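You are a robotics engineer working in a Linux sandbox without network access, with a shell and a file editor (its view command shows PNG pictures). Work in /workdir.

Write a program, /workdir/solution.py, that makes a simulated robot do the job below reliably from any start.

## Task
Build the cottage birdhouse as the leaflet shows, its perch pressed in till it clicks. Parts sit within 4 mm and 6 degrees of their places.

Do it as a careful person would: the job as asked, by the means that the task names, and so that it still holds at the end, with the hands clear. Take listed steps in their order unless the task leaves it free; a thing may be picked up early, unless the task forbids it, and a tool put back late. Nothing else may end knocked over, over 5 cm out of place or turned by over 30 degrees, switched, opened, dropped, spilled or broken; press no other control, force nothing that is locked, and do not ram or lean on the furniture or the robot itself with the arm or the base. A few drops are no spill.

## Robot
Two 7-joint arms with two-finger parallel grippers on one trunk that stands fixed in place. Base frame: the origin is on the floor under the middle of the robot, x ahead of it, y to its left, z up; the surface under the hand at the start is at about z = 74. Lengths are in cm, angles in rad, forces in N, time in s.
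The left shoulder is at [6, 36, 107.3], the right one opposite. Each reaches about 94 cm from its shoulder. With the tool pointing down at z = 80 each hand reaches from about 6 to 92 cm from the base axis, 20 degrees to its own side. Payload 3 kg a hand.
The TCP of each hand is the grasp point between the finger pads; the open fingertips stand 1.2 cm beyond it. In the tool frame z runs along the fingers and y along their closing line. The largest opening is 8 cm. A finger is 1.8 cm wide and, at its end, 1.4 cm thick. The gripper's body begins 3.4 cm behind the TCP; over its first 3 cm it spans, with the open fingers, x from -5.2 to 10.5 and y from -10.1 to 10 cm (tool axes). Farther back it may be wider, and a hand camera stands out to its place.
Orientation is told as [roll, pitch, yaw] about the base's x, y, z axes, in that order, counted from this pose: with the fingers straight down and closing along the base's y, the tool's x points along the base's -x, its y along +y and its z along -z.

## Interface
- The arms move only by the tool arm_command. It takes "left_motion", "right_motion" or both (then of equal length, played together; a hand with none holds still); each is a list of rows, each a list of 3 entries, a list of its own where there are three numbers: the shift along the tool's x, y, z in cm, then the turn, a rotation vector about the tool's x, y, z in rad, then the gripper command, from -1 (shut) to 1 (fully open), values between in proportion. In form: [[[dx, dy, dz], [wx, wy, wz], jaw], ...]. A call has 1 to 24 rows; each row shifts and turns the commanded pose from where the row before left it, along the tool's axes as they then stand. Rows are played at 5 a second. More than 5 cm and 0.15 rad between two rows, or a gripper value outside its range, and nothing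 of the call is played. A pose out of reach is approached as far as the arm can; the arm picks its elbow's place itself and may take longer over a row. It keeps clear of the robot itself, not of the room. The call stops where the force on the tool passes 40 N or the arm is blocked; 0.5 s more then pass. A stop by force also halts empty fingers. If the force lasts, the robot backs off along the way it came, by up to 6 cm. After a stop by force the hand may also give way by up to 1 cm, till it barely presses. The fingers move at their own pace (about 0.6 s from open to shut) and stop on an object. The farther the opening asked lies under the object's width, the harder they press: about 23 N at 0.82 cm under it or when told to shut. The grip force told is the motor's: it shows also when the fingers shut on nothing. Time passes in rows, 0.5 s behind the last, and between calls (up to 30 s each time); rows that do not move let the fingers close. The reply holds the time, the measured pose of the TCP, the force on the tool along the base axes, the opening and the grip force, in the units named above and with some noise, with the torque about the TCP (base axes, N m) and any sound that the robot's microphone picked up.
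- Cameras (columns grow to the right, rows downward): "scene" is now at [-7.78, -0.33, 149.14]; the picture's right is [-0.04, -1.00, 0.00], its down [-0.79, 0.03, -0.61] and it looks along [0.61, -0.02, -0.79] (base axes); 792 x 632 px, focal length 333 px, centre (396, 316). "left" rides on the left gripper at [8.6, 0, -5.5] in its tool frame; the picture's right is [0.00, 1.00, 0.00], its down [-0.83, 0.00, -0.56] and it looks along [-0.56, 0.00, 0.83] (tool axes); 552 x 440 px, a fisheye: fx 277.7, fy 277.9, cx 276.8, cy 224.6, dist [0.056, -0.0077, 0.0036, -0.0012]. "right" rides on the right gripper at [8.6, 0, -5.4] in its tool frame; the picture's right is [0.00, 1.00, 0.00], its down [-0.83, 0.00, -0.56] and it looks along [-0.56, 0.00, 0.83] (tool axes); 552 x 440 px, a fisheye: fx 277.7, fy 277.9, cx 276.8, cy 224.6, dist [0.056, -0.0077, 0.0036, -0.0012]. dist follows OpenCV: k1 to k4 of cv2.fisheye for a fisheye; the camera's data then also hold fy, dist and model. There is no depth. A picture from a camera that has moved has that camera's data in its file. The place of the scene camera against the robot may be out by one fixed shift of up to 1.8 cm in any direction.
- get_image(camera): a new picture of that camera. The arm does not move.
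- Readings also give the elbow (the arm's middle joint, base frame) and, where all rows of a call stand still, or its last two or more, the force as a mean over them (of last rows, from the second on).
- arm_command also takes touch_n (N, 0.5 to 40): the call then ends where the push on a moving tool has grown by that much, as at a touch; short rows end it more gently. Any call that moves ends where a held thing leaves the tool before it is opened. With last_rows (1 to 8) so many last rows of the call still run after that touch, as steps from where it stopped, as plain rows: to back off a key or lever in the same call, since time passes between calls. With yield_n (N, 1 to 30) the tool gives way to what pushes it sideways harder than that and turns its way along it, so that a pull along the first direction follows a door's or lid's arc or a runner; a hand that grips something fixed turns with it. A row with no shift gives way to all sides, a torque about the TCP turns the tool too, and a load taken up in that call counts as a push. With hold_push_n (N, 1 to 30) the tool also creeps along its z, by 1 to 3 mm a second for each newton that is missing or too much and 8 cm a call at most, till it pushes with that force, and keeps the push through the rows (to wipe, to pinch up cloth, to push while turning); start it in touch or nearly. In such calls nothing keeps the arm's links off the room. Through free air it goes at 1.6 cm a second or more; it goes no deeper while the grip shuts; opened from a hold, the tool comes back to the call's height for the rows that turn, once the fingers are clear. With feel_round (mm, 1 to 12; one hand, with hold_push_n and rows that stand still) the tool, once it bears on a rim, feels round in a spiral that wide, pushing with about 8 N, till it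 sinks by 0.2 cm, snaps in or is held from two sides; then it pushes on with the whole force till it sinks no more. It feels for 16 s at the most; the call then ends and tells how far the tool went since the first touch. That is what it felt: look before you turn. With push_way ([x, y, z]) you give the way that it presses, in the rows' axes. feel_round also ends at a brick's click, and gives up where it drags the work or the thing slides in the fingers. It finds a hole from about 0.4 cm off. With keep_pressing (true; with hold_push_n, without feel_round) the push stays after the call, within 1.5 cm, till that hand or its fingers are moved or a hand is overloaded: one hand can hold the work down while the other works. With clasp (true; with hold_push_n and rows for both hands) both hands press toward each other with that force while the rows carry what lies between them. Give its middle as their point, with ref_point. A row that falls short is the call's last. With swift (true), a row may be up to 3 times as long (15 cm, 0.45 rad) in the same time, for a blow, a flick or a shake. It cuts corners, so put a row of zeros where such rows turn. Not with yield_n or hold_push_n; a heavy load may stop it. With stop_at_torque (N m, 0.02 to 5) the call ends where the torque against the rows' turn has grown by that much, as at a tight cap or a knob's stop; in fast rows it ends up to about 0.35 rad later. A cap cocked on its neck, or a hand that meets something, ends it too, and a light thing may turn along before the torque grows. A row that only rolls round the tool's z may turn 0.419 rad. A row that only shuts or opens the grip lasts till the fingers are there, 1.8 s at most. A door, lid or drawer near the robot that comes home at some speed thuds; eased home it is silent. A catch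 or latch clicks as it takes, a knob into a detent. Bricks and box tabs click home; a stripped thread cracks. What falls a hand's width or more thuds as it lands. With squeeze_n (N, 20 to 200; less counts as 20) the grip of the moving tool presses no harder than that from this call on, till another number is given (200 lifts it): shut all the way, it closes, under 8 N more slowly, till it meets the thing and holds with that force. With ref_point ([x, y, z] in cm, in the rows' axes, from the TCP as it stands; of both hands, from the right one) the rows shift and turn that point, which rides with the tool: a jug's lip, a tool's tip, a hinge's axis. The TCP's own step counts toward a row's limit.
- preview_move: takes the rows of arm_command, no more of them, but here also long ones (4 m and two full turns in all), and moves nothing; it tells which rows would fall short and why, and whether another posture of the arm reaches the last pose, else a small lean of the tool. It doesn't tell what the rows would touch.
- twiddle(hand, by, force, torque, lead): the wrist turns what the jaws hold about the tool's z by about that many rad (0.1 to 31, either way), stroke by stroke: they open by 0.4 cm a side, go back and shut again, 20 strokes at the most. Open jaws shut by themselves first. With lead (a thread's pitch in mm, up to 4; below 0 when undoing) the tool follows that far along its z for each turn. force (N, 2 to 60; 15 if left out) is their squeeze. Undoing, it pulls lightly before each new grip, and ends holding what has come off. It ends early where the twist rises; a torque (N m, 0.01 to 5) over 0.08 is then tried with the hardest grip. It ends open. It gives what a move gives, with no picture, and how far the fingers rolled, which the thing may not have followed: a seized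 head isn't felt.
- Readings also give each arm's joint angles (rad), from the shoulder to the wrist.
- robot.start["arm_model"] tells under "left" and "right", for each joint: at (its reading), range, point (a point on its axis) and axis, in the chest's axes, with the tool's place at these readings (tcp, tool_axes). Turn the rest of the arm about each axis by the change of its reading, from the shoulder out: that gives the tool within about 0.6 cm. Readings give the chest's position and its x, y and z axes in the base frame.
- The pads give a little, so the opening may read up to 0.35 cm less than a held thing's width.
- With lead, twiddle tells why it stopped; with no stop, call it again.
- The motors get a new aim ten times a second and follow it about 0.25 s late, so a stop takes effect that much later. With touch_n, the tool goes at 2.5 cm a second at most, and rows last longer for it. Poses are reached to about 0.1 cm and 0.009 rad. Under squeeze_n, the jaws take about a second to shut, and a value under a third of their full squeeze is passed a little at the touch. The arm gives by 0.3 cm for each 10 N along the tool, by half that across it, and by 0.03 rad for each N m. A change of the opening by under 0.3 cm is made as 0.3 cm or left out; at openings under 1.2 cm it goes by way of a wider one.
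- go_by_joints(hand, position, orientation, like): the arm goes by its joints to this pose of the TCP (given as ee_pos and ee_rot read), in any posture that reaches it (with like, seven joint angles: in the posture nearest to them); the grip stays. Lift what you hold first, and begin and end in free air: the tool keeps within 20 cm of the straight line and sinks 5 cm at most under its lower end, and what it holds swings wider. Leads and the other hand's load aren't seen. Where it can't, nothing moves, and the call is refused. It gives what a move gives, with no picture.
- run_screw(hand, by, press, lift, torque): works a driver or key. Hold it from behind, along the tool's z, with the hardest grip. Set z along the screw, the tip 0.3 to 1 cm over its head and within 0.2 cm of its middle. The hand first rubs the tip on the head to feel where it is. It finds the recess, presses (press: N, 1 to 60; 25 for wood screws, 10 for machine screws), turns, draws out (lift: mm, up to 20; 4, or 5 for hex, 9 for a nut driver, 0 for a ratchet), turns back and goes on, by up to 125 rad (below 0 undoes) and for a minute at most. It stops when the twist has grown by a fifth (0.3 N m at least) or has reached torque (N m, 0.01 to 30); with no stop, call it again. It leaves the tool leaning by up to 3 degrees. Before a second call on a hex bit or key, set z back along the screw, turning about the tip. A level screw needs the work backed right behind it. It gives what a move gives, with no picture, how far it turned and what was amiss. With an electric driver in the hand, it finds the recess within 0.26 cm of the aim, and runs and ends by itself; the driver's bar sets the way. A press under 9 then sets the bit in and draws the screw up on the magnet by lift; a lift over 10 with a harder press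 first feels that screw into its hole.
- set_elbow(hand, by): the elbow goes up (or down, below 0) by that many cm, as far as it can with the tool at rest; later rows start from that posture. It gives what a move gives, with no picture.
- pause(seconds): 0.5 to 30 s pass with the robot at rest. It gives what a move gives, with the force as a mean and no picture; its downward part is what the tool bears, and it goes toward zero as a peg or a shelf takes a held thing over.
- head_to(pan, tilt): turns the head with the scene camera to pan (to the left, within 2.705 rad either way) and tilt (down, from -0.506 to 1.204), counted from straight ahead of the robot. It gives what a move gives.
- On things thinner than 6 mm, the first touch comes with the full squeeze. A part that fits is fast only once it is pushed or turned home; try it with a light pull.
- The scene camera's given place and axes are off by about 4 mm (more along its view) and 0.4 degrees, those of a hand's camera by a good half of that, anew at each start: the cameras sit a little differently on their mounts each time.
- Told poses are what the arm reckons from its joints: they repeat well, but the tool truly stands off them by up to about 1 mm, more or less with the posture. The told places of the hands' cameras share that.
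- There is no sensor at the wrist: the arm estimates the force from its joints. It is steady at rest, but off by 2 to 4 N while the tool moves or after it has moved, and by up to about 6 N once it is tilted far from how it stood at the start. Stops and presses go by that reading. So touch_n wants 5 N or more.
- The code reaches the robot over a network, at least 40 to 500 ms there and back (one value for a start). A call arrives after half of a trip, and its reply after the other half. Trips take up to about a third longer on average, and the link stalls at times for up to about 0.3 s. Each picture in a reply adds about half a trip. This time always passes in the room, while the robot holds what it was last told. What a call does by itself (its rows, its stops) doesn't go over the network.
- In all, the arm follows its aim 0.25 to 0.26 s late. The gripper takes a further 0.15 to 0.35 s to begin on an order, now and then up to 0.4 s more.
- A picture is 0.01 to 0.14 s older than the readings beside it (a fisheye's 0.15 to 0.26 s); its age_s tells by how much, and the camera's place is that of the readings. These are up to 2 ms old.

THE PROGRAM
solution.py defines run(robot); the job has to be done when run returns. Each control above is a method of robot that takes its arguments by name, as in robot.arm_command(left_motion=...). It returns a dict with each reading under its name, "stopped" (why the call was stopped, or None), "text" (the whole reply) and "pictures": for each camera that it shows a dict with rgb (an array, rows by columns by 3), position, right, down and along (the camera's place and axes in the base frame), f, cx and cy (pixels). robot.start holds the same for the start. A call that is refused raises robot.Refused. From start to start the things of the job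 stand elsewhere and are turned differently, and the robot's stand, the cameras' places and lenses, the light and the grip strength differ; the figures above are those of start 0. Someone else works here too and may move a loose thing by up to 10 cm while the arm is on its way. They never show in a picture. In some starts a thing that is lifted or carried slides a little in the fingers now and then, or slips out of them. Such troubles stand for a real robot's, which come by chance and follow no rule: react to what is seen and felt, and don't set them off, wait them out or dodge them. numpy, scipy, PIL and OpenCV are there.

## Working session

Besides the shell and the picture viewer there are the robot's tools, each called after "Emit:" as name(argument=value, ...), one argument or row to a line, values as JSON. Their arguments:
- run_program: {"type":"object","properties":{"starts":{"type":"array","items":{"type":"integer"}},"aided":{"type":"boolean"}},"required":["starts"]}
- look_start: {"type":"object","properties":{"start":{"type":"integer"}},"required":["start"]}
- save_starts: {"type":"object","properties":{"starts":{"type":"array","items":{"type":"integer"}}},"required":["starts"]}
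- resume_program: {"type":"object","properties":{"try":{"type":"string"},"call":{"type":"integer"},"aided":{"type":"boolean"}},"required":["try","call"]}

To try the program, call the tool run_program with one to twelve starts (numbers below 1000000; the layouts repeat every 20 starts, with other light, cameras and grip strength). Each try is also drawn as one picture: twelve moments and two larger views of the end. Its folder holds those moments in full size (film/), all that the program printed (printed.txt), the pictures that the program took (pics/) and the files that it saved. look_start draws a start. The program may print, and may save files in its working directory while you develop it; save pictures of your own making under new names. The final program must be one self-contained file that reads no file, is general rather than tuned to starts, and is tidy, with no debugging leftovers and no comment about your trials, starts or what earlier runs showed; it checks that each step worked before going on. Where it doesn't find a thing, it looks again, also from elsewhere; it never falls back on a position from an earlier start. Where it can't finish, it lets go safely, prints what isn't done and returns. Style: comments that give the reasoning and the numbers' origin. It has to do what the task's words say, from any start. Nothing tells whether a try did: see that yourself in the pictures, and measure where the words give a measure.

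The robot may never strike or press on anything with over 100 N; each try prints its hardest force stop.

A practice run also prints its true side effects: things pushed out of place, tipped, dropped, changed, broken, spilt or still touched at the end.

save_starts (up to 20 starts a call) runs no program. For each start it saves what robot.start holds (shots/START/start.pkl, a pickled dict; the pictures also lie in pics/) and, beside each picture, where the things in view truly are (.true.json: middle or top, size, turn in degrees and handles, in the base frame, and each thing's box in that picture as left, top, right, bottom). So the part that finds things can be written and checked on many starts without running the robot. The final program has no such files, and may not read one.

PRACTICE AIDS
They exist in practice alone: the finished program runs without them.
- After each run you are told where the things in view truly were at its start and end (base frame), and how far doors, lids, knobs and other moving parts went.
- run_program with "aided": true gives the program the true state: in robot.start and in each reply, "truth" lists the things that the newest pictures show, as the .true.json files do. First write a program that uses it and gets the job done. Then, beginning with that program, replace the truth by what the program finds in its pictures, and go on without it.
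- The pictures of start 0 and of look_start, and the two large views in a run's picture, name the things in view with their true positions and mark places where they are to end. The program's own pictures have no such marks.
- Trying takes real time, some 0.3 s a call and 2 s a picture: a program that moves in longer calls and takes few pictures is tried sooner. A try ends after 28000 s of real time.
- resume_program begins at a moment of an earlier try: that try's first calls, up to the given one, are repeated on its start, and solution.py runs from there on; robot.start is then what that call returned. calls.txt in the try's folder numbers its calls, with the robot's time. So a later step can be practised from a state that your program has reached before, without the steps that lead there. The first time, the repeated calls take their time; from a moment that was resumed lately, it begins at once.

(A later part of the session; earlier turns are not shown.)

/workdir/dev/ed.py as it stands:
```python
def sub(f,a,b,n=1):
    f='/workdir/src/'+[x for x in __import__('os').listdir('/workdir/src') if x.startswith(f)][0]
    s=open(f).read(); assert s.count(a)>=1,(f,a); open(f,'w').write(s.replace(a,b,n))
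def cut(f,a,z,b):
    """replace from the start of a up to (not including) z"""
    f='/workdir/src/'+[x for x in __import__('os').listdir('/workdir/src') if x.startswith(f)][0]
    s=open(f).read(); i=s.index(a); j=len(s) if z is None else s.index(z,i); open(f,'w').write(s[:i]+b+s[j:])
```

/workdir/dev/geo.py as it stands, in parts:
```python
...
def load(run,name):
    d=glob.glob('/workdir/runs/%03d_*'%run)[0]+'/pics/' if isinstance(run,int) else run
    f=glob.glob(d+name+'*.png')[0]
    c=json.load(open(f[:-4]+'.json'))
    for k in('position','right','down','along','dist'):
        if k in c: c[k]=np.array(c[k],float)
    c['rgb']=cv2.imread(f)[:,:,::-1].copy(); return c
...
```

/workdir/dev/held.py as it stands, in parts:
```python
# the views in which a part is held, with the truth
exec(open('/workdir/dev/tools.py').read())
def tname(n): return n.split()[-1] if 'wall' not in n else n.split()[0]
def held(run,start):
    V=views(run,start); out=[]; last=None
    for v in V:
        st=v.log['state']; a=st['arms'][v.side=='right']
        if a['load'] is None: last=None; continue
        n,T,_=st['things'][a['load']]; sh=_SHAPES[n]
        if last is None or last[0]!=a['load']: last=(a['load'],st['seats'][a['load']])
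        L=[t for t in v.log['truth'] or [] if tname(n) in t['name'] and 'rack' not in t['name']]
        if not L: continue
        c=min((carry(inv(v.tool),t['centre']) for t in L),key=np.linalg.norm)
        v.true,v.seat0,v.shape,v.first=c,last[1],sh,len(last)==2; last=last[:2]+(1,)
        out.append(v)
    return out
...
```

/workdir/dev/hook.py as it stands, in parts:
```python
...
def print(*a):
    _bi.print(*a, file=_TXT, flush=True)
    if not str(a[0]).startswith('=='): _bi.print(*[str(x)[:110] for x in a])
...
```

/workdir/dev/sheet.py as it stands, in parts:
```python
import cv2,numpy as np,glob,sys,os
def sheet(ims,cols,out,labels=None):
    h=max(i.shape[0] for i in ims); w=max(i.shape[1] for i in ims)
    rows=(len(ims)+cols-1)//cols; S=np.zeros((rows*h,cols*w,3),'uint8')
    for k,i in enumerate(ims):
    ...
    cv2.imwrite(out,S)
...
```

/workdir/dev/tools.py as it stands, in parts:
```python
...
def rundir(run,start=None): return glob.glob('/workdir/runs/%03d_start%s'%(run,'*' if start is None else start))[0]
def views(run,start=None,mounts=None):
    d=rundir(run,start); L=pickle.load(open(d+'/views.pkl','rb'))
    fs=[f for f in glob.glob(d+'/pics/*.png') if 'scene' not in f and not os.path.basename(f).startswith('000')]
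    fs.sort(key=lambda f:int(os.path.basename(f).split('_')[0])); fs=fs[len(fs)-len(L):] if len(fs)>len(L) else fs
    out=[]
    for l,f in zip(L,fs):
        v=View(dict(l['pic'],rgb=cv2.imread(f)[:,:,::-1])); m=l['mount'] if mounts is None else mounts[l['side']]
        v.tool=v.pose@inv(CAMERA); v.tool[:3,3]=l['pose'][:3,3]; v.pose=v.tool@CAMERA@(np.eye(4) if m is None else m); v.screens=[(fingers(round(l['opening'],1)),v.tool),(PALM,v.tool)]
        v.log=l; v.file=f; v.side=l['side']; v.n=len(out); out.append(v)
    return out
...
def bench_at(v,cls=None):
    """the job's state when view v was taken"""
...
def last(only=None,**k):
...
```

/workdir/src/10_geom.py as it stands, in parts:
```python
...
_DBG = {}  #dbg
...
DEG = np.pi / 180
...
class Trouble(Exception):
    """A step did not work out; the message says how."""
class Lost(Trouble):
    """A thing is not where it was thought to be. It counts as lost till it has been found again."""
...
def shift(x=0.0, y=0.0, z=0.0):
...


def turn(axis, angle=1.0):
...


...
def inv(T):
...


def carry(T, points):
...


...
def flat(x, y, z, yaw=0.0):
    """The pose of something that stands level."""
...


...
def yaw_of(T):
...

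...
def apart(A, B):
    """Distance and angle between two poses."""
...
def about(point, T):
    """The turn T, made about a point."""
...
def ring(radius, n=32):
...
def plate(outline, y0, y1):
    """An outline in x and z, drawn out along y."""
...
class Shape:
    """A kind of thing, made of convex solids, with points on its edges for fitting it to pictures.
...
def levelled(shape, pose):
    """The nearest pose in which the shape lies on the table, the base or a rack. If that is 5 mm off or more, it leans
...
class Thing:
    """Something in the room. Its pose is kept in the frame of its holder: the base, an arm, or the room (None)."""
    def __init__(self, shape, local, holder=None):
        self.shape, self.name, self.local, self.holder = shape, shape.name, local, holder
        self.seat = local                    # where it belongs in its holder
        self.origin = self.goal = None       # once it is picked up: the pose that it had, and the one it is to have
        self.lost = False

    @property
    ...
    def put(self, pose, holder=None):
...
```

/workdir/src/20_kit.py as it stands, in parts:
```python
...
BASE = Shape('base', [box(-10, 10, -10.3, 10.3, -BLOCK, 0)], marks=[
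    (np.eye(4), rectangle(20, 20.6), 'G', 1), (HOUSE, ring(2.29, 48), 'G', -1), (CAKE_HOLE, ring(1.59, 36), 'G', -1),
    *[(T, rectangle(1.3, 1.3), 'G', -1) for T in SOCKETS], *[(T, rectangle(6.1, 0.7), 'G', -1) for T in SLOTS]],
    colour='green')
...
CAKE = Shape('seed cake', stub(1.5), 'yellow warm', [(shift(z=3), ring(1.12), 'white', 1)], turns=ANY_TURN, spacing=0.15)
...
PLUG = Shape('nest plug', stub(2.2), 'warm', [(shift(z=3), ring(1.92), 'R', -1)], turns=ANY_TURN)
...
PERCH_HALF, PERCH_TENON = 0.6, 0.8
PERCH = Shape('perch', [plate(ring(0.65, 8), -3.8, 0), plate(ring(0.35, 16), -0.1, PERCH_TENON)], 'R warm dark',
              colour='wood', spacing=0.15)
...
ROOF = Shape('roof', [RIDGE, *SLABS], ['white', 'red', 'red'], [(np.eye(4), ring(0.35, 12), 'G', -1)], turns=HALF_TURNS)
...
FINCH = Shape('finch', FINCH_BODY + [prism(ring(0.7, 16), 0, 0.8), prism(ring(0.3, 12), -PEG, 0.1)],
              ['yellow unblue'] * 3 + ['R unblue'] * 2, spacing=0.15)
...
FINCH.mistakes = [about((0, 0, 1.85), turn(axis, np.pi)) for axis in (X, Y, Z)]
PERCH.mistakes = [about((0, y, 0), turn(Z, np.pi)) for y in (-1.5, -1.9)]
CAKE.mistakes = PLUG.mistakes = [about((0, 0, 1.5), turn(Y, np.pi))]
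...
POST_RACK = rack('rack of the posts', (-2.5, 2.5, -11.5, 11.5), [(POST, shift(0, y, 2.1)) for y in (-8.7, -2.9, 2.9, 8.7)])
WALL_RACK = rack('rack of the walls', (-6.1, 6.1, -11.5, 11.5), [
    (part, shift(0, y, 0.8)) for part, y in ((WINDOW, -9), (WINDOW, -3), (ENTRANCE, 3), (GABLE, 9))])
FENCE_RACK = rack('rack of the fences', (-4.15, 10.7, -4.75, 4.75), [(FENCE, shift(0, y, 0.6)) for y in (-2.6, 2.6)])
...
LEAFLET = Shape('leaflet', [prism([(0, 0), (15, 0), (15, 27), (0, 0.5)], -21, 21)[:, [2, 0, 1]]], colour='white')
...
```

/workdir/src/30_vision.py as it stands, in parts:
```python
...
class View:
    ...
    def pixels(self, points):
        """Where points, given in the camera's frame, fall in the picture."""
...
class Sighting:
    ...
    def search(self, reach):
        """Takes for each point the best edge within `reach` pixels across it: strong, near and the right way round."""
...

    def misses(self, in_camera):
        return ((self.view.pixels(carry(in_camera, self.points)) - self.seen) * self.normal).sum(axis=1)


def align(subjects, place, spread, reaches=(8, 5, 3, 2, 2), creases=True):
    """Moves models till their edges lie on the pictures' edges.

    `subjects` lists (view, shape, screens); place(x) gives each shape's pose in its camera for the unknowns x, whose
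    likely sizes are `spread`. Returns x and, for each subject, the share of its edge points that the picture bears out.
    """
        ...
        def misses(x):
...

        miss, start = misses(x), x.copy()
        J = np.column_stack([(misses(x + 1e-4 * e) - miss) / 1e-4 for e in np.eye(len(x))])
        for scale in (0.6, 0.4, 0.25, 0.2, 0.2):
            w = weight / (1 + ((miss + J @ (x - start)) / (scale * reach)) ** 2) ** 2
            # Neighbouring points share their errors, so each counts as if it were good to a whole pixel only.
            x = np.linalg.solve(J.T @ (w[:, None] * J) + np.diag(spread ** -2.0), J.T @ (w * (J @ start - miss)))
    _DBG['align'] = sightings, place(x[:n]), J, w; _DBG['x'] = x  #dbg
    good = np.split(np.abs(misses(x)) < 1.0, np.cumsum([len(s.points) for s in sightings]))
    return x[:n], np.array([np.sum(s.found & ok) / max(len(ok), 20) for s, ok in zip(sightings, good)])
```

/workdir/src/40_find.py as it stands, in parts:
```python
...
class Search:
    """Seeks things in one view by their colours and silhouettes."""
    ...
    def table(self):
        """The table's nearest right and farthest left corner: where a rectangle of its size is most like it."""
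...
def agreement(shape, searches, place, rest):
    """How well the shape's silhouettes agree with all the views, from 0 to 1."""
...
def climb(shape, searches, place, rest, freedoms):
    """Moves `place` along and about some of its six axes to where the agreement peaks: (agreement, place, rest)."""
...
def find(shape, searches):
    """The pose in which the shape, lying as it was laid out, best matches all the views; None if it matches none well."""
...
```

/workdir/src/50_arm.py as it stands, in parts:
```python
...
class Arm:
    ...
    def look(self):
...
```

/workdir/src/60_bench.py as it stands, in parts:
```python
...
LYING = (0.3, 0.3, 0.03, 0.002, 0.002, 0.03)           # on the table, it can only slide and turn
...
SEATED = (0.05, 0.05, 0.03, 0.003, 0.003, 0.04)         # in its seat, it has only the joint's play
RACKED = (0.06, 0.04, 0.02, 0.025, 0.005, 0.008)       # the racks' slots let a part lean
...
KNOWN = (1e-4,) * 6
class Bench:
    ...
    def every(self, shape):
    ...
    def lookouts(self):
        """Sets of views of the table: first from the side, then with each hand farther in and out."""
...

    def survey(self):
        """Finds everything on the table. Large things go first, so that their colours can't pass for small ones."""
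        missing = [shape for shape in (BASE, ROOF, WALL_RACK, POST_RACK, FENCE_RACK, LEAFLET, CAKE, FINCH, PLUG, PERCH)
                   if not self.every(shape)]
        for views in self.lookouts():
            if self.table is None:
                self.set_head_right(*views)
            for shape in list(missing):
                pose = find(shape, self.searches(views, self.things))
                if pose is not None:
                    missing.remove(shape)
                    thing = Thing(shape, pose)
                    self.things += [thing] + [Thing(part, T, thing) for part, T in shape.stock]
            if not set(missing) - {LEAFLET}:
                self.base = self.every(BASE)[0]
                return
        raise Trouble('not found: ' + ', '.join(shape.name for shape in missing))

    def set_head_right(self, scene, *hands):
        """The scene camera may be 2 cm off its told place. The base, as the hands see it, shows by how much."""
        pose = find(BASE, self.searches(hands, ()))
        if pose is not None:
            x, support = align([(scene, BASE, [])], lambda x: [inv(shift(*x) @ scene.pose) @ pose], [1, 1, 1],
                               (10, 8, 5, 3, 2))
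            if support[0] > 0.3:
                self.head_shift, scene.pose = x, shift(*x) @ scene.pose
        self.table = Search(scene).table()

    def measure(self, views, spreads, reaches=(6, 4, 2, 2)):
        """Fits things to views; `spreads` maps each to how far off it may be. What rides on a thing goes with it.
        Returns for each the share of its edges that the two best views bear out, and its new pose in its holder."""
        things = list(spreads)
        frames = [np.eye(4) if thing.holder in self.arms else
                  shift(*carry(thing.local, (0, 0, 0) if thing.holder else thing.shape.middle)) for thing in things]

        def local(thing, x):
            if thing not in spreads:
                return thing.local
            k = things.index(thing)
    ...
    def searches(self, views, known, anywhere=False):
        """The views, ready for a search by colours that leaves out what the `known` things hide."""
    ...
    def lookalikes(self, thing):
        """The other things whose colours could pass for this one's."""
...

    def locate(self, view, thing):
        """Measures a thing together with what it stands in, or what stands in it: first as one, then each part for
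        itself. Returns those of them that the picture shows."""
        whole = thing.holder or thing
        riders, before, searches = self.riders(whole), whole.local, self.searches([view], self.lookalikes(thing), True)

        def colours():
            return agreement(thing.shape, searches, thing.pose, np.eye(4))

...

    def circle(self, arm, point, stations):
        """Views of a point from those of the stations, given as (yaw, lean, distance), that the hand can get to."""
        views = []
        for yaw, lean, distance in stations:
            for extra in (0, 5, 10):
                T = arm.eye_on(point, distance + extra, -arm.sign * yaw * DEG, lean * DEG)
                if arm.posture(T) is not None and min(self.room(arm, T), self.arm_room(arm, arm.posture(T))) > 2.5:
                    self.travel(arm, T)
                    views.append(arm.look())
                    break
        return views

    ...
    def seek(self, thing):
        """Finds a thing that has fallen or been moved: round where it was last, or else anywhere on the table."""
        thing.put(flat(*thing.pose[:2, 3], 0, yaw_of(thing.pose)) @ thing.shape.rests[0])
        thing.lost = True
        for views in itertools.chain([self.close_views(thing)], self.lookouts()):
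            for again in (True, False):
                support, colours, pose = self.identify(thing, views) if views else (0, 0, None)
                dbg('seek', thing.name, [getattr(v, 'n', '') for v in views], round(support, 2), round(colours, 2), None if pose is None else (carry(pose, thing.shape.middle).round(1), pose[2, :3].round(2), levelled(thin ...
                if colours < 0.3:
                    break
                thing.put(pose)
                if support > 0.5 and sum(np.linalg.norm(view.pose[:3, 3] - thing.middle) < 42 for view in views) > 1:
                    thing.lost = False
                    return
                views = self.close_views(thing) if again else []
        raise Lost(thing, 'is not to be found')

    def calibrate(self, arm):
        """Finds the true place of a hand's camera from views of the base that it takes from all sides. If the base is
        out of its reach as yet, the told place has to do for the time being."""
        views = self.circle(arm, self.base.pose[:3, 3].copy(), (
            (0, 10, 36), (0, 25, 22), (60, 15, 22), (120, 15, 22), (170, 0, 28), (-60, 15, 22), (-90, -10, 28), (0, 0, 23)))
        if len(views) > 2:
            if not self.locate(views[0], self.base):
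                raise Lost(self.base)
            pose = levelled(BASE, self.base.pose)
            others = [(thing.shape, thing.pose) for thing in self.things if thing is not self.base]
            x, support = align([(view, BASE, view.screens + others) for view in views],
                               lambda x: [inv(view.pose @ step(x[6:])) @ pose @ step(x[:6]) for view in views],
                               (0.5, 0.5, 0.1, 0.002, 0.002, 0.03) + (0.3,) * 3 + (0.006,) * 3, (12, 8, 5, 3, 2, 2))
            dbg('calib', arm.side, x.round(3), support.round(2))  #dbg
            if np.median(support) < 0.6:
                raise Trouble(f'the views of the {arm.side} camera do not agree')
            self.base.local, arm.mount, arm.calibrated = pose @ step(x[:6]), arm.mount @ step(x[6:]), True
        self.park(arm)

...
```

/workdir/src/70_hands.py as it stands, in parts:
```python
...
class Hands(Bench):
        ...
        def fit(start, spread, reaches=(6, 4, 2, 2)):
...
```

```bash
cd /workdir; cat > /tmp/q.py <<'EOF'
import glob,re,collections,numpy as np
R=collections.defaultdict(list)
for f in sorted(glob.glob('runs/02[89]_*/log.txt')):
    L=open(f).read().split('\n'); pre=False
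    for l in L:
        if '. plan ' in l: pre=True
        m=re.search(r'locate (\d+) (.*?) ([\d.]+) ([\d.]+) \[',l)
        if m:
            R[(pre,m[2])].append((float(m[3])+.4*float(m[4]),f[-11:-8],m[1],m[3],m[4])); pre=False
for k in sorted(R):
    r=sorted(R[k]); print(k,len(r),'med %.2f'%np.median([x[0] for x in r]),*['%s/%s:%s+%s'%x[1:] for x in r[:4]])
EOF
python3 /tmp/q.py
```

```text
(False, 'base') 57 med 1.37 213/13:0.39+0.91 213/2:0.39+0.91 213/7:0.39+0.91 208/23:0.79+0.93
(False, 'corner post') 75 med 1.35 213/82:0.93+0.79 213/75:0.86+0.97 213/77:0.88+0.97 201/46:0.98+0.83
(False, 'entrance wall') 16 med 1.33 206/68:0.85+0.9 203/58:0.91+0.87 200/63:0.91+0.88 107/67:0.93+0.87
(False, 'finch') 38 med 1.09 110/81:0.64+0.0 112/88:0.73+0.0 107/96:0.79+0.0 117/92:0.8+0.0
(False, 'gable wall') 17 med 1.31 214/52:0.91+0.84 213/118:0.94+0.79 206/53:0.94+0.82 109/46:0.94+0.85
(False, 'nest plug') 18 med 1.19 122/24:0.93+0.35 117/20:0.96+0.43 200/19:0.93+0.59 201/23:0.97+0.51
(False, 'perch') 28 med 0.93 214/75:0.72+0.0 203/67:0.78+0.01 205/63:0.54+0.62 110/65:0.83+0.01
(False, 'picket fence') 32 med 1.14 110/73:0.79+0.41 205/82:0.84+0.38 201/90:0.86+0.34 200/81:0.85+0.44
(False, 'roof') 16 med 1.20 201/94:0.78+0.89 214/87:0.78+0.93 109/92:0.81+0.88 208/89:0.8+0.92
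(False, 'seed cake') 18 med 1.11 215/28:0.74+0.77 214/19:0.73+0.83 107/17:0.77+0.74 110/14:0.74+0.82
(False, 'window wall') 32 med 1.33 107/57:1.0+0.7 112/54:1.0+0.71 122/67:0.99+0.74 206/60:0.99+0.74
(True, 'base') 21 med 1.37 122/10:0.2+0.67 109/9:1.0+0.92 110/9:1.0+0.92 112/14:1.0+0.92
(True, 'corner post') 80 med 1.30 107/36:0.83+0.83 122/37:0.85+0.84 110/26:0.87+0.8 122/32:0.88+0.81
(True, 'entrance wall') 16 med 1.31 109/55:0.66+0.95 203/55:0.72+0.95 200/60:0.75+0.94 107/63:0.76+0.95
(True, 'finch') 52 med 1.14 213/25:0.04+0.0 216/104:0.17+0.0 204/88:0.35+0.63 204/100:0.33+0.68
(True, 'gable wall') 22 med 1.35 215/57:0.08+0.43 213/110:0.29+0.62 213/96:0.46+0.53 117/47:0.9+0.97
(True, 'nest plug') 19 med 1.12 213/49:0.11+0.3 122/21:0.79+0.71 206/18:0.76+0.82 110/15:0.76+0.84
(True, 'perch') 42 med 1.15 208/63:0.33+0.04 204/9:0.42+0.04 112/11:0.41+0.86 107/10:0.46+0.87
(True, 'picket fence') 33 med 1.17 112/75:0.73+0.7 107/80:0.78+0.68 110/70:0.75+0.77 204/80:0.78+0.7
(True, 'roof') 20 med 1.18 211/74:0.14+0.0 216/95:0.33+0.61 208/85:0.74+0.97 107/89:0.75+0.96
(True, 'seed cake') 20 med 1.22 213/40:0.11+0.11 215/20:0.13+0.4 110/11:0.83+0.89 214/16:0.84+0.88
(True, 'window wall') 36 med 1.32 213/133:0.22+0.07 213/132:0.58+0.66 213/119:0.57+0.81 213/120:0.66+0.82
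```

```bash
cd /workdir; cat >> /tmp/q.py <<'EOF'
print()
for k in [(True,'finch'),(True,'perch')]:
    print(k,*['%s/%s:%s+%s'%x[1:] for x in sorted(R[k])[:16]])
EOF
python3 /tmp/q.py | tail -2
```

```text
(True, 'finch') 213/25:0.04+0.0 216/104:0.17+0.0 204/88:0.35+0.63 204/100:0.33+0.68 208/9:0.47+0.62 201/134:0.43+0.8 208/10:0.48+0.68 109/97:0.44+0.91 110/82:0.5+0.85 122/122:0.52+0.85 112/89:0.52+0.9 117/93:0.54+0.92 107/97:0.53+0.96 110/78:0.55+0.93 204/163:0.7+0.86 107/8:0.71+0.95
(True, 'perch') 208/63:0.33+0.04 204/9:0.42+0.04 112/11:0.41+0.86 107/10:0.46+0.87 216/9:0.56+0.8 117/65:0.84+0.14 107/68:0.67+0.8 215/15:0.64+0.9 206/9:0.68+0.87 107/69:0.75+0.73 205/62:0.74+0.79 214/10:0.71+0.87 214/11:0.72+0.89 117/9:0.73+0.88 214/12:0.73+0.89 213/35:0.73+0.9
```

```bash
cd /workdir; cat > /tmp/e.py <<'EOF'
exec(open('/workdir/dev/ed.py').read())
cut('60','    def survey(self):','    def measure(', '''    def survey(self):
        """Finds everything on the table: roughly at first, and again when the base's true place is known."""
        self.things, self.base = [], None
        self.take_stock()
        self.calibrate(self.left if self.base.middle[1] > 10 else self.right)
        self.things = [self.base]
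        self.take_stock()

    def take_stock(self):
        """Finds what is not known yet. Large things go first, so that their colours can't pass for small ones."""
        missing = [shape for shape in (BASE, ROOF, WALL_RACK, POST_RACK, FENCE_RACK, LEAFLET, CAKE, FINCH, PLUG, PERCH)
                   if not self.every(shape)]
        for views in self.lookouts():
            if len(views) > 1:
                self.set_head_right(*views)
            for shape in list(missing):
                pose = find(shape, self.searches(views, self.things))
                if pose is not None:
                    missing.remove(shape)
                    thing = Thing(shape, pose)
                    self.things += [thing] + [Thing(part, T, thing) for part, T in shape.stock]
            if not set(missing) - {LEAFLET}:
                self.base = self.every(BASE)[0]
                return
        raise Trouble('not found: ' + ', '.join(shape.name for shape in missing))

    def set_head_right(self, scene, *hands):
        """The scene camera may be 2 cm off its told place. The base, as the hands have seen it, shows by how much."""
        self.table = Search(scene).table()
        pose = self.base.pose if self.base else find(BASE, self.searches(hands, ()))
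        if pose is not None:
            x, support = align([(scene, BASE, scene.screens)], lambda x: [inv(shift(*x) @ scene.pose) @ pose], [1, 1, 1],
                               (10, 8, 5, 3, 2))
            if support[0] > 0.6:
                self.head_shift, scene.pose = self.head_shift + x, shift(*x) @ scene.pose
                self.table = Search(scene).table()

''')
cut('60','    def locate(self, view, thing):','    def circle(', '''    def locate(self, view, thing, bar=0.6):
        """Measures a thing together with what it stands in, or what stands in it: first as one, then each part for
        itself. Returns those of them that the picture shows; the thing's edges and colours have to reach `bar` for that."""
        whole = thing.holder or thing
        riders, before = self.riders(whole), whole.local
        starts = [levelled(whole.shape, before @ T) for T in [np.eye(4)] + whole.shape.mistakes * (whole is not self.base)]
        if whole is not self.base or not riders:                   # a silhouette leads from farther off than the edges do
            middle = shift(*carry(starts[0], whole.shape.middle))
            _, place, rest = climb(whole.shape, self.searches([view], self.lookalikes(whole), True), middle,
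                                   inv(middle) @ starts[0], (0, 1, 5))
            starts += [levelled(whole.shape, place @ rest @ T) for T in [np.eye(4)] + whole.shape.mistakes * (not riders)]

        def colours():
            return agreement(thing.shape, self.searches([view], self.lookalikes(thing), True), thing.pose, np.eye(4))

        for rider in riders:
            rider.local = rider.seat
        tries = []
        for whole.local in starts:
            fits = self.measure([view], {whole: LYING, **dict.fromkeys(riders, KNOWN)}, (12, 8, 5, 3, 2))
            whole.local = fits[whole][1]
            tries.append((np.mean([support for support, _ in fits.values()]) + colours(), fits))
        fits = max(tries, key=lambda t: t[0])[1]
        whole.local = fits[whole][1]
        if riders:
            play = SEATED if whole is self.base else RACKED
            fits = self.measure([view], {whole: LYING, **dict.fromkeys(riders, play)}, (10, 6, 3, 2, 2))
            whole.local = fits[whole][1]
        if whole.shape.stock and thing is not whole:               # its top may lean farther than one fit reaches
            for lean in (0.03, -0.03):
                thing.local = thing.seat @ turn(X, lean)
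                fits[thing] = max(fits[thing], self.measure([view], {thing: RACKED})[thing], key=lambda fit: fit[0])
        thing.local = fits[thing][1]
        # A part that is there shows at least 0.7 of its edges; its empty seat may show 0.4 of them, but not its colour.
        shown = {other: fits[other][0] > 0.5 for other in fits}
        shown[thing] = fits[thing][0] > 0.3 and fits[thing][0] + 0.4 * colours() > bar
        dbg('locate', getattr(view, 'n', ''), thing.name, round(fits[thing][0], 2), round(colours(), 2), np.round([t[0] for t in tries], 2), shown[thing])  #dbg
        for rider in riders:
            rider.local = fits[rider][1] if shown[rider] else rider.seat
        if not any(shown.values()):
            whole.local = before
        return [other for other in fits if shown[other]]

    def relocate(self, arm, thing):
        """Measures a thing; if it isn't where it was, it is sought. Tells whether it was found at the first look.
        A fit that has caught on the wrong edges reaches up to 0.75, so a thing that isn't plain to see is sought once."""
        whole = thing.holder or thing
        doubtful = whole is not self.base or not self.riders(whole)
        seen = self.locate(arm.look(), thing, 0.85 if doubtful and not whole.sought else 0.6)
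        if thing not in seen:
            self.seek(thing if seen and (whole.sought or not doubtful) else whole)
        else:
            whole.sought = False
        return thing in seen

''')
sub('60','''                    thing.lost = False
                    return''','''                    thing.lost, thing.sought = False, True
                    return''')
sub('10','        self.lost = False\n','        self.lost = self.sought = False      # whether it has to be sought, and whether it has just been\n')
sub('60','''                raise Trouble(f'the views of the {arm.side} camera do not agree')''','''                raise Lost(self.base, f'does not agree with the views of the {arm.side} camera')''')
EOF
python3 /tmp/e.py
cat > dev/t14.py <<'EOF'
# locate on logged views, against the truth
exec(open('/workdir/dev/held.py').read().split("if __name__")[0])
OUT=[]
def dbg(*a): OUT.append(a)
import re
def locs(run,s,pre_only=True):
    pre=False
    for l in open(rundir(run,s)+'/log.txt'):
        if '. plan ' in l: pre=True
        m=re.search(r'locate (\d+) (.*?) ([\d.]+) ([\d.]+) \[',l)
        if m:
            if pre or not pre_only: yield int(m[1]),m[2],float(m[3]),float(m[4])
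            pre=False
def test(v,name):
    b=bench_at(v); c=[t for t in b.things if t.name==name]
    th=min(c,key=lambda t:np.linalg.norm(np.cross(t.middle-v.tool[:3,3],Z))); m0=th.middle
    t0=time.time(); seen=b.locate(v,th,.85); dt=time.time()-t0
    L=[t for t in v.log['truth'] or [] if tname(name) in t['name'] and 'rack' not in t['name']]
    e=lambda m:min([np.linalg.norm((m-t['centre'])[:2]) for t in L] or [99])
    o=[a for a in OUT if a[0]=='locate'][-1]
    return e(m0),e(th.middle),o[3],o[4],th in seen,dt
if __name__=='__main__':
    for a in sys.argv[1:]:
        run,s=map(int,a.split(':')); V=views(run,s)
        for n,name,su,co in locs(run,s):
            r=test(V[n],name)
            if su+.4*co<.9 or r[2]+.4*r[3]<.9 or r[1]>.55: print(s,n,tname(name),'old',su,co,'| e0 %.1f e %.1f su %.2f co %.2f %d %.1fs'%r,flush=True)
EOF
(python3 dev/t14.py 29:201 29:204 29:208 29:215 28:107 28:112 > /tmp/a.txt 2>&1 &  python3 dev/t14.py 29:213 29:216 29:211 28:122 28:109 28:117 > /tmp/b.txt 2>&1; wait); cat /tmp/a.txt /tmp/b.txt
```

```text
201 134 finch old 0.43 0.8 | e0 0.8 e 0.0 su 0.87 co 0.96 1 0.3s
213 25 finch old 0.04 0.0 | e0 10.1 e 10.1 su 0.04 co 0.00 0 0.4s
213 35 perch old 0.73 0.9 | e0 0.6 e 0.7 su 0.77 co 0.88 1 0.3s
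213 40 cake old 0.11 0.11 | e0 2.4 e 0.1 su 0.87 co 0.87 1 0.2s
213 49 plug old 0.11 0.3 | e0 2.3 e 0.1 su 0.84 co 0.70 1 0.2s
213 96 gable old 0.46 0.53 | e0 4.3 e 0.1 su 0.98 co 0.94 1 0.9s
213 110 gable old 0.29 0.62 | e0 4.7 e 4.7 su 0.39 co 0.62 0 0.1s
213 119 window old 0.57 0.81 | e0 1.4 e 0.1 su 0.92 co 0.76 1 0.5s
213 132 window old 0.58 0.66 | e0 5.2 e 5.2 su 0.58 co 0.66 0 0.1s
213 133 window old 0.22 0.07 | e0 99.0 e 99.0 su 0.49 co 0.74 0 0.1s
216 9 perch old 0.56 0.8 | e0 0.2 e 0.0 su 0.71 co 0.85 1 0.2s
216 95 roof old 0.33 0.61 | e0 0.9 e 0.9 su 0.49 co 0.85 0 0.2s
216 104 finch old 0.17 0.0 | e0 7.5 e 7.5 su 0.17 co 0.00 0 0.3s
211 74 roof old 0.14 0.0 | e0 9.4 e 9.4 su 0.36 co 0.87 0 0.2s
122 10 base old 0.2 0.67 | e0 6.1 e 2.1 su 0.49 co 0.95 1 0.3s
122 122 finch old 0.52 0.85 | e0 0.1 e 0.1 su 0.80 co 0.83 1 2.2s
109 97 finch old 0.44 0.91 | e0 0.1 e 0.0 su 0.73 co 0.88 1 2.0s
117 65 perch old 0.84 0.14 | e0 0.2 e 0.0 su 0.84 co 0.14 1 0.2s
```

```bash
cd /workdir; cat > /tmp/e.py <<'EOF'
exec(open('/workdir/dev/ed.py').read())
sub('60',"fits[thing][0] > 0.3 and fits[thing][0] + 0.4 * colours() > bar","fits[thing][0] + min(0.4 * colours(), 0.3) > bar")
sub('60',"0.85 if doubtful","0.88 if doubtful")
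sub('60',"reaches up to 0.75, so","reaches up to 0.8, so")
EOF
python3 /tmp/e.py; sed -i 's/b.locate(v,th,.85)/b.locate(v,th,.88)/' dev/t14.py; free -m | head -2; python3 dev/t14.py 29:204 29:208 29:215 28:107 28:112; echo rc $?
```

```text
               total        used        free      shared  buff/cache   available
Mem:            3984         362        3509          13         336        3622
204 9 perch old 0.42 0.04 | e0 0.9 e 0.1 su 0.81 co 0.91 1 0.2s
204 88 finch old 0.35 0.63 | e0 1.1 e 0.0 su 0.89 co 0.97 1 0.3s
204 100 finch old 0.33 0.68 | e0 0.8 e 0.0 su 0.89 co 0.96 1 0.3s
208 9 finch old 0.47 0.62 | e0 1.1 e 0.2 su 0.79 co 0.95 1 0.3s
208 10 finch old 0.48 0.68 | e0 0.9 e 0.9 su 0.45 co 0.81 0 0.3s
208 46 gable old 0.98 0.97 | e0 1.1 e 5.8 su 0.95 co 0.91 1 0.5s
208 63 perch old 0.33 0.04 | e0 2.0 e 0.1 su 0.86 co 0.93 1 0.2s
215 20 cake old 0.13 0.4 | e0 1.4 e 0.1 su 0.86 co 0.88 1 0.2s
215 57 gable old 0.08 0.43 | e0 6.3 e 6.3 su 0.18 co 0.91 0 0.1s
107 10 perch old 0.46 0.87 | e0 0.6 e 0.5 su 0.67 co 0.90 1 0.2s
112 11 perch old 0.41 0.86 | e0 1.1 e 0.1 su 0.76 co 0.88 1 0.2s
112 89 finch old 0.52 0.9 | e0 0.0 e 0.0 su 0.77 co 0.87 1 1.8s
rc 0
```

```bash
cd /workdir; cat > /tmp/e.py <<'EOF'
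exec(open('/workdir/dev/ed.py').read())
sub('60',"""            starts += [levelled(whole.shape, place @ rest @ T) for T in [np.eye(4)] + whole.shape.mistakes * (not riders)]
""","""            if apart(place, middle)[0] < 2.6:                      # at half a rack's pitch, one part may pass for the next
                starts += [levelled(whole.shape, place @ rest @ T) for T in turns]
""")
sub('60',"""        starts = [levelled(whole.shape, before @ T) for T in [np.eye(4)] + whole.shape.mistakes * (whole is not self.base)]
""","""        turns = [np.eye(4)] + whole.shape.mistakes * (whole is not self.base)   # of the base, too little is seen for that
        starts = [levelled(whole.shape, before @ T) for T in turns]
""")
EOF
python3 /tmp/e.py; cat > /tmp/q.py <<'EOF'
exec(open('/workdir/dev/t14.py').read().split("if __name__=='__main__':\n    for a")[0])
ims=[]
for run,s,n,name in((28,107,10,'perch'),(29,213,35,'perch'),(29,208,10,'finch'),(29,208,46,'gable wall')):
    v=views(run,s)[n]; print(test(v,name),OUT[-1],[ (t['centre'],t['yaw']) for t in v.log['truth'] if tname(name) in t['name']])
    b=bench_at(v); th=[t for t in b.things if t.name==name][0]; b.locate(v,th); b.measure([v],{th:KNOWN},(2,)); print(th.middle,yaw_of(th.pose)/DEG); ims.append(cv2.resize(last(k=400),(400,400)))
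cv2.imwrite('view/a.png',np.hstack(ims[:3]))
EOF
python3 /tmp/q.py
```

```text
(np.float64(0.5722855787810839), np.float64(0.4611233567703521), np.float64(0.67), np.float64(0.9), True, 0.1910533905029297) ('locate', 10, 'perch', np.float64(0.67), np.float64(0.9), array([1.33, 1.1 , 1.19, 1.57, 1.55, 1.54]), np.True_) [([61.9, -9.2, 74.6], -107.0)]
[62.345 -9.32  74.604] -105.93891513466217
(np.float64(0.6218381733040594), np.float64(0.7158340153168132), np.float64(0.77), np.float64(0.88), True, 0.18364953994750977) ('locate', 35, 'perch', np.float64(0.77), np.float64(0.88), array([1.15, 1.63, 1.29, 1.65, 1.28, 1.64]), np.True_) [([53.8, -10.2, 74.6], -116.0)]
[53.206 -9.8   74.599] 63.369495896704315
(np.float64(0.8657021263469402), np.float64(0.8657021263469402), np.float64(0.45), np.float64(0.81), False, 0.2831261157989502) ('locate', 10, 'finch', np.float64(0.45), np.float64(0.81), array([1.11, 1.12, 1.06, 1.16, 1.26, 1.16, 1.22, 1.16]), np.False_) [([40.8, -2.7, 74.9], 51.0)]
[42.801 -1.746 74.901] 172.41073998205985
(np.float64(1.126174590055361), np.float64(0.12391130834772651), np.float64(0.98), np.float64(0.97), True, 0.3937106132507324) ('locate', 46, 'gable wall', np.float64(0.98), np.float64(0.97), array([1.44]), np.True_) [([67.1, 21.3, 82.9], -80.0)]
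[67.119 21.178 82.806] -79.56345851284792
```

View /workdir/view/a.png

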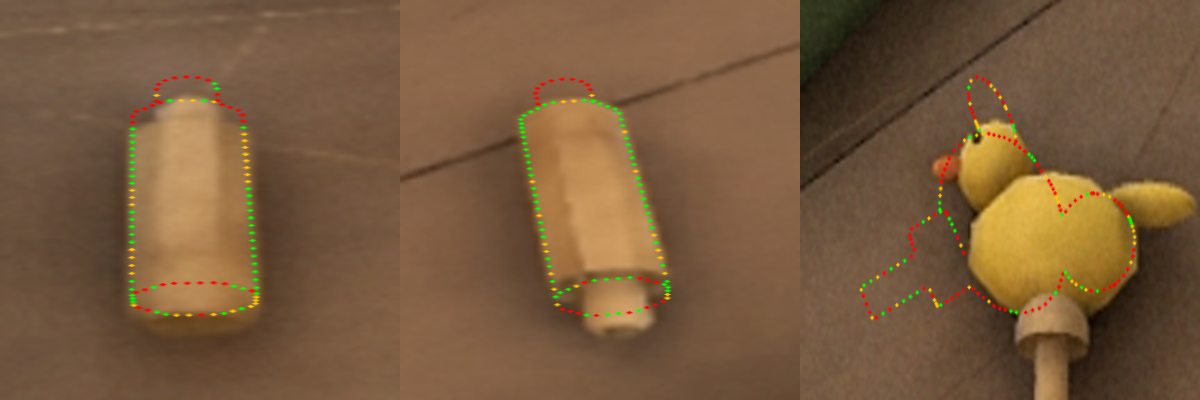

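```bash
cd /workdir; python3 - <<'EOF'
s=open('dev/tools.py').read()
s=s.replace("def views(run,start=None,mounts=None):","def views(run,start=None,mounts=None,only=None):")
s=s.replace("    for l,f in zip(L,fs):\n","    for i,(l,f) in enumerate(zip(L,fs)):\n        if only is not None and not only(i,l): out.append(None); continue\n")
open('dev/tools.py','w').write(s)
s=open('dev/held.py').read()
s=s.replace("V=views(run,start); out=[]; last=None\n    for v in V:\n","V=views(run,start,only=lambda i,l:l['state'] and l['state']['arms'][l['side']=='right']['load'] is not None); out=[]; last=None\n    for v in V:\n        if v is None: last=None; continue\n")
open('dev/held.py','w').write(s)
EOF
cat > /tmp/e.py <<'EOF'
exec(open('/workdir/dev/ed.py').read())
sub('30','''    def misses(self, in_camera):
        return ((self.view.pixels(carry(in_camera, self.points)) - self.seen) * self.normal).sum(axis=1)
''','''    def misses(self, in_camera):
        return ((self.view.pixels(carry(in_camera, self.points)) - self.seen) * self.normal).sum(axis=1)

    def support(self, misses):
        """The share of the edges that the picture bears out to a pixel. A long thing can slide along itself and still
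        match most of its points, so each direction counts about alike, however few points it has."""
        weight = 1 / (((self.normal @ self.normal.T) ** 8).sum(axis=1) + _DBG.get('c', 15))
        return np.sum(weight * self.found * (np.abs(misses) < 1.0)) / max(weight.sum(), 1e-9) * min(len(weight) / 20, 1)
''')
cut('30','    good = np.split(',None,'''    split = np.split(misses(x), np.cumsum([len(s.points) for s in sightings]))
    return x[:n], np.array([s.support(miss) for s, miss in zip(sightings, split)])
''')
sub('20',"PERCH.mistakes = [about((0, y, 0), turn(Z, np.pi)) for y in (-1.5, -1.9)]","PERCH.mistakes = [about((0, y, 0), turn(Z, np.pi)) for y in (-1.2, -1.5, -1.8)] + [shift(y=0.6), shift(y=-0.6)]")
EOF
python3 /tmp/e.py
cat > /tmp/q.py <<'EOF'
exec(open('/workdir/dev/t14.py').read().split("if __name__=='__main__':\n    for a")[0])
import collections
R=collections.defaultdict(list)
for d in sorted(glob.glob('runs/%s_*'%sys.argv[1])):
    run,s=int(d[5:8]),int(d.split('start')[1]); L=list(locs(run,s)); N={l[0] for l in L}
    V=views(run,s,only=lambda i,l:i in N)
    for n,name,su,co in L:
        r=test(V[n],name); V[n]=None; R[tname(name)].append((s,n,su,co)+r)
pickle.dump(dict(R),open('/tmp/loc%s.pkl'%sys.argv[1][:3],'wb'))
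EOF
(python3 /tmp/q.py 028 & python3 /tmp/q.py 029; wait)
cat > /tmp/r.py <<'EOF'
import pickle,numpy as np,collections
R=collections.defaultdict(list)
for f in ('028','029'):
    for k,v in pickle.load(open(f'/tmp/loc{f}.pkl','rb')).items(): R[k]+=v
for k,r in R.items():
    good=[x for x in r if x[5]<.35]; bad=[x for x in r if x[5]>=.35]
    print(k,len(good),'su',np.percentile([x[6] for x in good],[0,10,50]).round(2),'old',np.percentile([x[2] for x in good],[10,50]).round(2),'rej',[(x[0],x[1]) for x in good if not x[8]],'| bad',*['%d/%d e%.1f %.2f+%.2f %d;'%(x[0],x[1],x[5],x[6],x[7],x[8]) for x in bad])
EOF
python3 /tmp/r.py
```

```text
finch 49 su [0.64 0.71 0.83] old [0.49 0.79] rej [] | bad 208/10 e0.9 0.44+0.81 0; 213/25 e10.1 0.05+0.00 0; 216/104 e7.5 0.16+0.00 0;
perch 39 su [0.62 0.67 0.76] old [0.54 0.8 ] rej [(117, 65)] | bad 107/69 e0.6 0.70+0.73 1; 213/35 e0.7 0.71+0.88 1; 214/10 e0.5 0.64+0.87 1;
base 20 su [0.99 1.   1.  ] old [1. 1.] rej [] | bad 122/10 e6.1 0.19+0.67 0;
cake 20 su [0.83 0.85 0.87] old [0.76 0.87] rej [] | bad
plug 19 su [0.76 0.77 0.82] old [0.76 0.81] rej [] | bad
post 80 su [0.78 0.86 0.97] old [0.9  0.96] rej [] | bad
gable 20 su [0.74 0.78 0.9 ] old [0.91 0.96] rej [] | bad 213/110 e4.7 0.39+0.62 0; 215/57 e6.3 0.06+0.43 0;
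window 33 su [0.68 0.69 0.84] old [0.92 0.94] rej [] | bad 213/119 e1.4 0.46+0.81 0; 213/132 e5.2 0.51+0.68 0; 213/133 e99.0 0.25+0.07 0;
entrance 16 su [0.68 0.74 0.9 ] old [0.74 0.94] rej [] | bad
fence 33 su [0.76 0.83 0.87] old [0.79 0.85] rej [] | bad
roof 18 su [0.75 0.77 0.79] old [0.76 0.79] rej [] | bad 211/74 e9.4 0.13+0.00 0; 216/95 e0.9 0.34+0.85 0;
```

```bash
cd /workdir; cat > /tmp/q.py <<'EOF'
exec(open('/workdir/dev/t14.py').read().split("if __name__=='__main__':\n    for a")[0])
ims=[];im2=[]
for run,s,n,name in((28,107,69,'perch'),(29,213,35,'perch'),(29,214,10,'perch'),(28,117,65,'perch')):
    v=views(run,s,only=lambda i,l:i==n)[n]; test(v,name); print(OUT[-1][3:6])
    b=bench_at(v); th=[t for t in b.things if t.name==name][0]; b.locate(v,th); b.measure([v],{th:KNOWN},(2,)); ims.append(cv2.resize(last(k=300),(300,300)))
    t=[t for t in v.log['truth'] if 'perch' in t['name']][0]; th.put(flat(*t['centre'][:2],74.6,t['yaw']*DEG)@shift(0,1.5,0))
    f=b.measure([v],{th:LYING},(6,4,2,2))[th]; th.local=f[1]; print('true',f[0],agreement(PERCH,b.searches([v],[],True),th.pose,np.eye(4)),th.middle,t['centre']); im2.append(cv2.resize(last(k=300),(300,300)))
cv2.imwrite('view/a.png',np.vstack([np.hstack(ims),np.hstack(im2)]))
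EOF
python3 /tmp/q.py
```

```text
(np.float64(0.7), np.float64(0.73), array([1.39, 1.16, 1.09, 1.42, 1.24, 1.38, 1.38, 1.13, 1.21, 1.42, 1.21, 1.35]))
true 0.6560349485199415 0.7341764646869984 [ 69.159 -42.162  74.601] [69.3, -42.2, 74.6]
(np.float64(0.71), np.float64(0.88), array([1.15, 1.38, 1.54, 1.33, 1.55, 1.02, 1.59, 1.22, 1.24, 1.54, 1.21, 1.58]))
true 0.6398637770552535 0.885173920975436 [ 53.923 -10.162  74.601] [53.8, -10.2, 74.6]
(np.float64(0.64), np.float64(0.87), array([1.45, 1.34, 1.49, 1.51, 1.46, 1.47, 1.45, 1.32, 1.35, 1.51, 1.45, 1.46]))
true 0.6238666688065116 0.8818450642515725 [ 50.032 -16.182  74.601] [50.0, -16.1, 74.6]
(np.float64(0.78), np.float64(0.14), array([0.92, 0.66, 0.89, 0.74, 0.75, 0.85, 0.86, 0.73, 0.88, 0.89, 0.77, 0.85]))
true 0.717461709139884 0.13761681364141054 [ 39.243 -66.01   74.601] [39.2, -66.0, 74.6]
```

View /workdir/view/a.png

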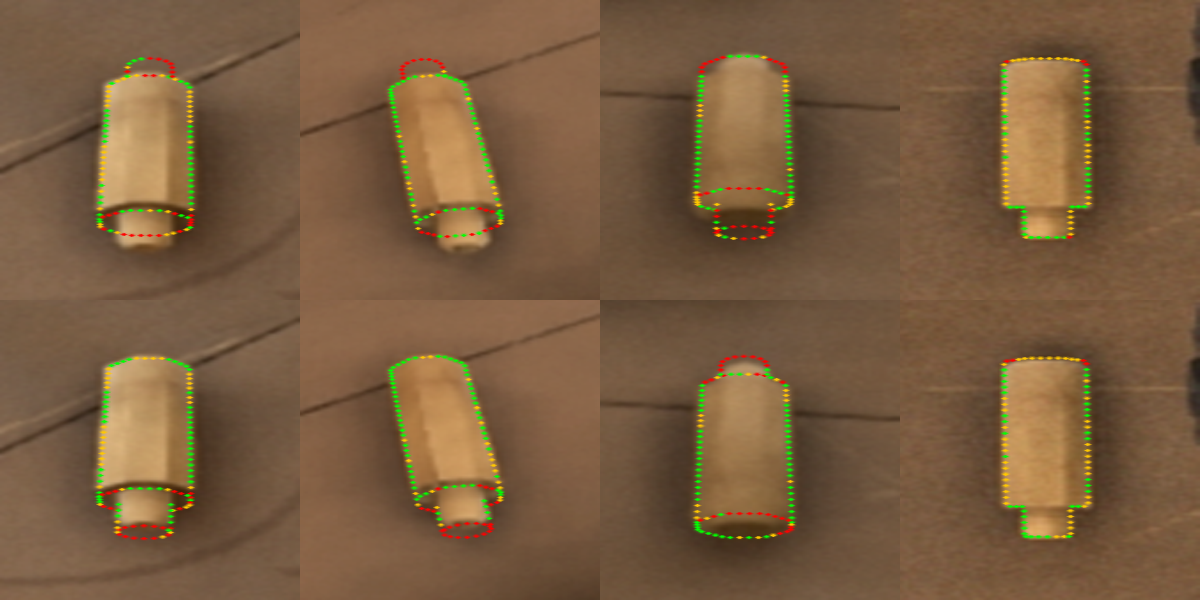

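```bash
cd /workdir; cat > dev/t15.py <<'EOF'
# perch: margin of the right fit over the best wrong one
exec(open('/workdir/dev/t14.py').read().split("if __name__=='__main__':\n    for a")[0])
def dataset(name,runs=('026','028','029')):
    D=[]
    for d in sorted(sum([glob.glob('/workdir/runs/%s_*'%r) for r in runs],[])):
        run,s=int(os.path.basename(d)[:3]),int(d.split('start')[1]); N={l[0] for l in locs(run,s) if l[1]==name}
        D+=[(s,v) for v in views(run,s,only=lambda i,l:i in N) if v is not None]
    return D
def margins(D,shape,strong=False):
    out=[]
    for s,v in D:
        t=[t for t in v.log['truth'] if 'perch' in t['name']]
        if not t or abs(t[0]['centre'][2]-74.6)>.1: continue
        t=t[0]; b=bench_at(v); th=[t for t in b.things if t.name=='perch'][0]; th.shape=shape
        T=flat(*t['centre'][:2],74.6,t['yaw']*DEG)@shift(0,1.5,0); R=[0];W=[0]
        for F in (np.eye(4),about((0,-1.5,0),turn(Z,np.pi))):
            for y in (-.9,-.6,-.3,0,.3,.6,.9):
                th.put(T@F@shift(y=y)); su,P=b.measure([v],{th:LYING},(12,8,5,3,2))[th]
                if strong:
                    S,Q,_,_=DBG['align']; g=S[0]; m=g.misses(Q[0])+DBG['x'][-1]*g.sign; w=1/(((g.normal@g.normal.T)**8).sum(1)+15)
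                    su=(w*np.minimum(g.weight*np.where(g.sign==0,2,1)*strong,1)*(abs(m)<1)).sum()/w.sum()
                d,a=apart(P,T); (R if d<.3 and a<.3 else W).append(su)
        out.append((max(R)-max(W),max(R),s,v.n,v.tool[2,2]>-.9))
    return out
def cyl(r,n,y0,y1,c0,c1):
    return np.vstack([plate(ring(r,n),y0+c0,y1-c1),plate(ring(r-c0,n),y0,y0+.01),plate(ring(r-c1,n),y1-.01,y1)]) if 0 else np.vstack([plate(ring(r,n),y0+c0,y1-c1)]+([plate(ring(r-c0,n),y0,y0)] if c0 else [])+([plate(ring(r-c1,n),y1,y1)] if c1 else []))
if __name__=='__main__':
    D=dataset('perch')
    for tone in ('R warm dark','R warm','R'):
      for ch in (0,.12):
        sh=Shape('perch',[cyl(.65,8,-3.8,0,ch,0),cyl(.35,16,-.1,.8,0,ch)],tone,colour='wood',spacing=.15)
        for strong in (0,1,1.5):
            m=margins(D,sh,strong); a=np.array([x[0] for x in m]); lean=np.array([x[4] for x in m])
            print(tone,ch,strong,'down',np.percentile(a[~lean],[0,10,50]).round(2),'lean',np.percentile(a[lean],[0,10,50]).round(2),'su',np.percentile([x[1] for x in m],[0,50]).round(2),flush=True)
EOF
python3 dev/t15.py
```

```text
R warm dark 0 0 down [-0.05 -0.03  0.04] lean [-0.01  0.04  0.12] su [0.61 0.76]
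R warm dark 0 1 down [-0.04 -0.    0.06] lean [-0.01  0.1   0.16] su [0.58 0.73]
R warm dark 0 1.5 down [-0.04 -0.    0.05] lean [-0.01  0.1   0.16] su [0.59 0.73]
R warm dark 0.12 0 down [0.05 0.12 0.21] lean [0.01 0.17 0.26] su [0.75 0.95]
R warm dark 0.12 1 down [0.08 0.17 0.26] lean [0.08 0.24 0.32] su [0.7  0.93]
R warm dark 0.12 1.5 down [0.07 0.16 0.24] lean [0.06 0.23 0.29] su [0.71 0.94]
R warm 0 0 down [-0.1  -0.02  0.04] lean [-0.01  0.09  0.12] su [0.61 0.74]
R warm 0 1 down [-0.05 -0.01  0.08] lean [-0.01  0.11  0.16] su [0.57 0.73]
R warm 0 1.5 down [-0.05 -0.01  0.06] lean [-0.01  0.1   0.16] su [0.59 0.73]
R warm 0.12 0 down [0.05 0.12 0.23] lean [0.12 0.21 0.29] su [0.7  0.94]
R warm 0.12 1 down [0.08 0.16 0.27] lean [0.13 0.25 0.33] su [0.68 0.93]
R warm 0.12 1.5 down [0.07 0.16 0.25] lean [0.12 0.25 0.32] su [0.69 0.94]
R 0 0 down [-0.06 -0.02  0.04] lean [-0.01  0.08  0.14] su [0.61 0.74]
R 0 1 down [-0.05 -0.01  0.08] lean [-0.01  0.11  0.16] su [0.57 0.73]
R 0 1.5 down [-0.05 -0.01  0.08] lean [-0.01  0.1   0.16] su [0.59 0.73]
R 0.12 0 down [0.05 0.12 0.23] lean [0.12 0.23 0.32] su [0.7  0.94]
R 0.12 1 down [0.08 0.16 0.27] lean [0.13 0.25 0.33] su [0.68 0.93]
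R 0.12 1.5 down [0.07 0.16 0.25] lean [0.12 0.25 0.32] su [0.69 0.94]
```

```bash
cd /workdir; cat > /tmp/q.py <<'EOF'
exec(open('/workdir/dev/t15.py').read().split("if __name__=='__main__':\n    D=")[0])
D=dataset('perch')
for r,c0,c1,c2,L in eval(sys.argv[1]):
    sh=Shape('perch',[cyl(r,8,-3.8,0,c0,c1),cyl(.35,16,-.1,L,0,c2)],'R warm dark',colour='wood',spacing=.15)
    m=margins(D,sh,0); a=np.array([x[0] for x in m]); lean=np.array([x[4] for x in m])
    print(r,c0,c1,c2,L,'down',np.percentile(a[~lean],[0,10,50]).round(2),'lean',np.percentile(a[lean],[0,10,50]).round(2),'su',np.percentile([x[1] for x in m],[0,10,50]).round(2),flush=True)
EOF
(python3 /tmp/q.py "[(.65,.1,0,.1,.8),(.65,.16,0,.12,.8),(.65,.12,.08,.12,.8),(.65,.12,0,.16,.8)]" & python3 /tmp/q.py "[(.62,.12,0,.12,.8),(.65,.12,0,.12,.75),(.65,.08,0,.12,.8),(.65,.12,0,.08,.8)]"; wait)
```

```text
0.62 0.12 0 0.12 0.8 down [-0.07  0.04  0.15] lean [0.08 0.09 0.19] su [0.63 0.72 0.85]
0.65 0.1 0 0.1 0.8 down [-0.03  0.06  0.16] lean [0.02 0.14 0.25] su [0.66 0.77 0.91]
0.65 0.12 0 0.12 0.75 down [0.07 0.17 0.22] lean [0.16 0.17 0.26] su [0.77 0.87 0.94]
0.65 0.16 0 0.12 0.8 down [0.08 0.15 0.2 ] lean [0.14 0.21 0.3 ] su [0.74 0.88 0.96]
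0.65 0.08 0 0.12 0.8 down [-0.07  0.05  0.17] lean [0.06 0.14 0.22] su [0.65 0.75 0.89]
0.65 0.12 0.08 0.12 0.8 down [-0.01  0.03  0.15] lean [0.1  0.17 0.23] su [0.71 0.78 0.93]
0.65 0.12 0 0.08 0.8 down [0.03 0.08 0.14] lean [0.08 0.15 0.23] su [0.7  0.79 0.93]
0.65 0.12 0 0.16 0.8 down [0.05 0.18 0.22] lean [0.12 0.21 0.28] su [0.78 0.85 0.96]
```

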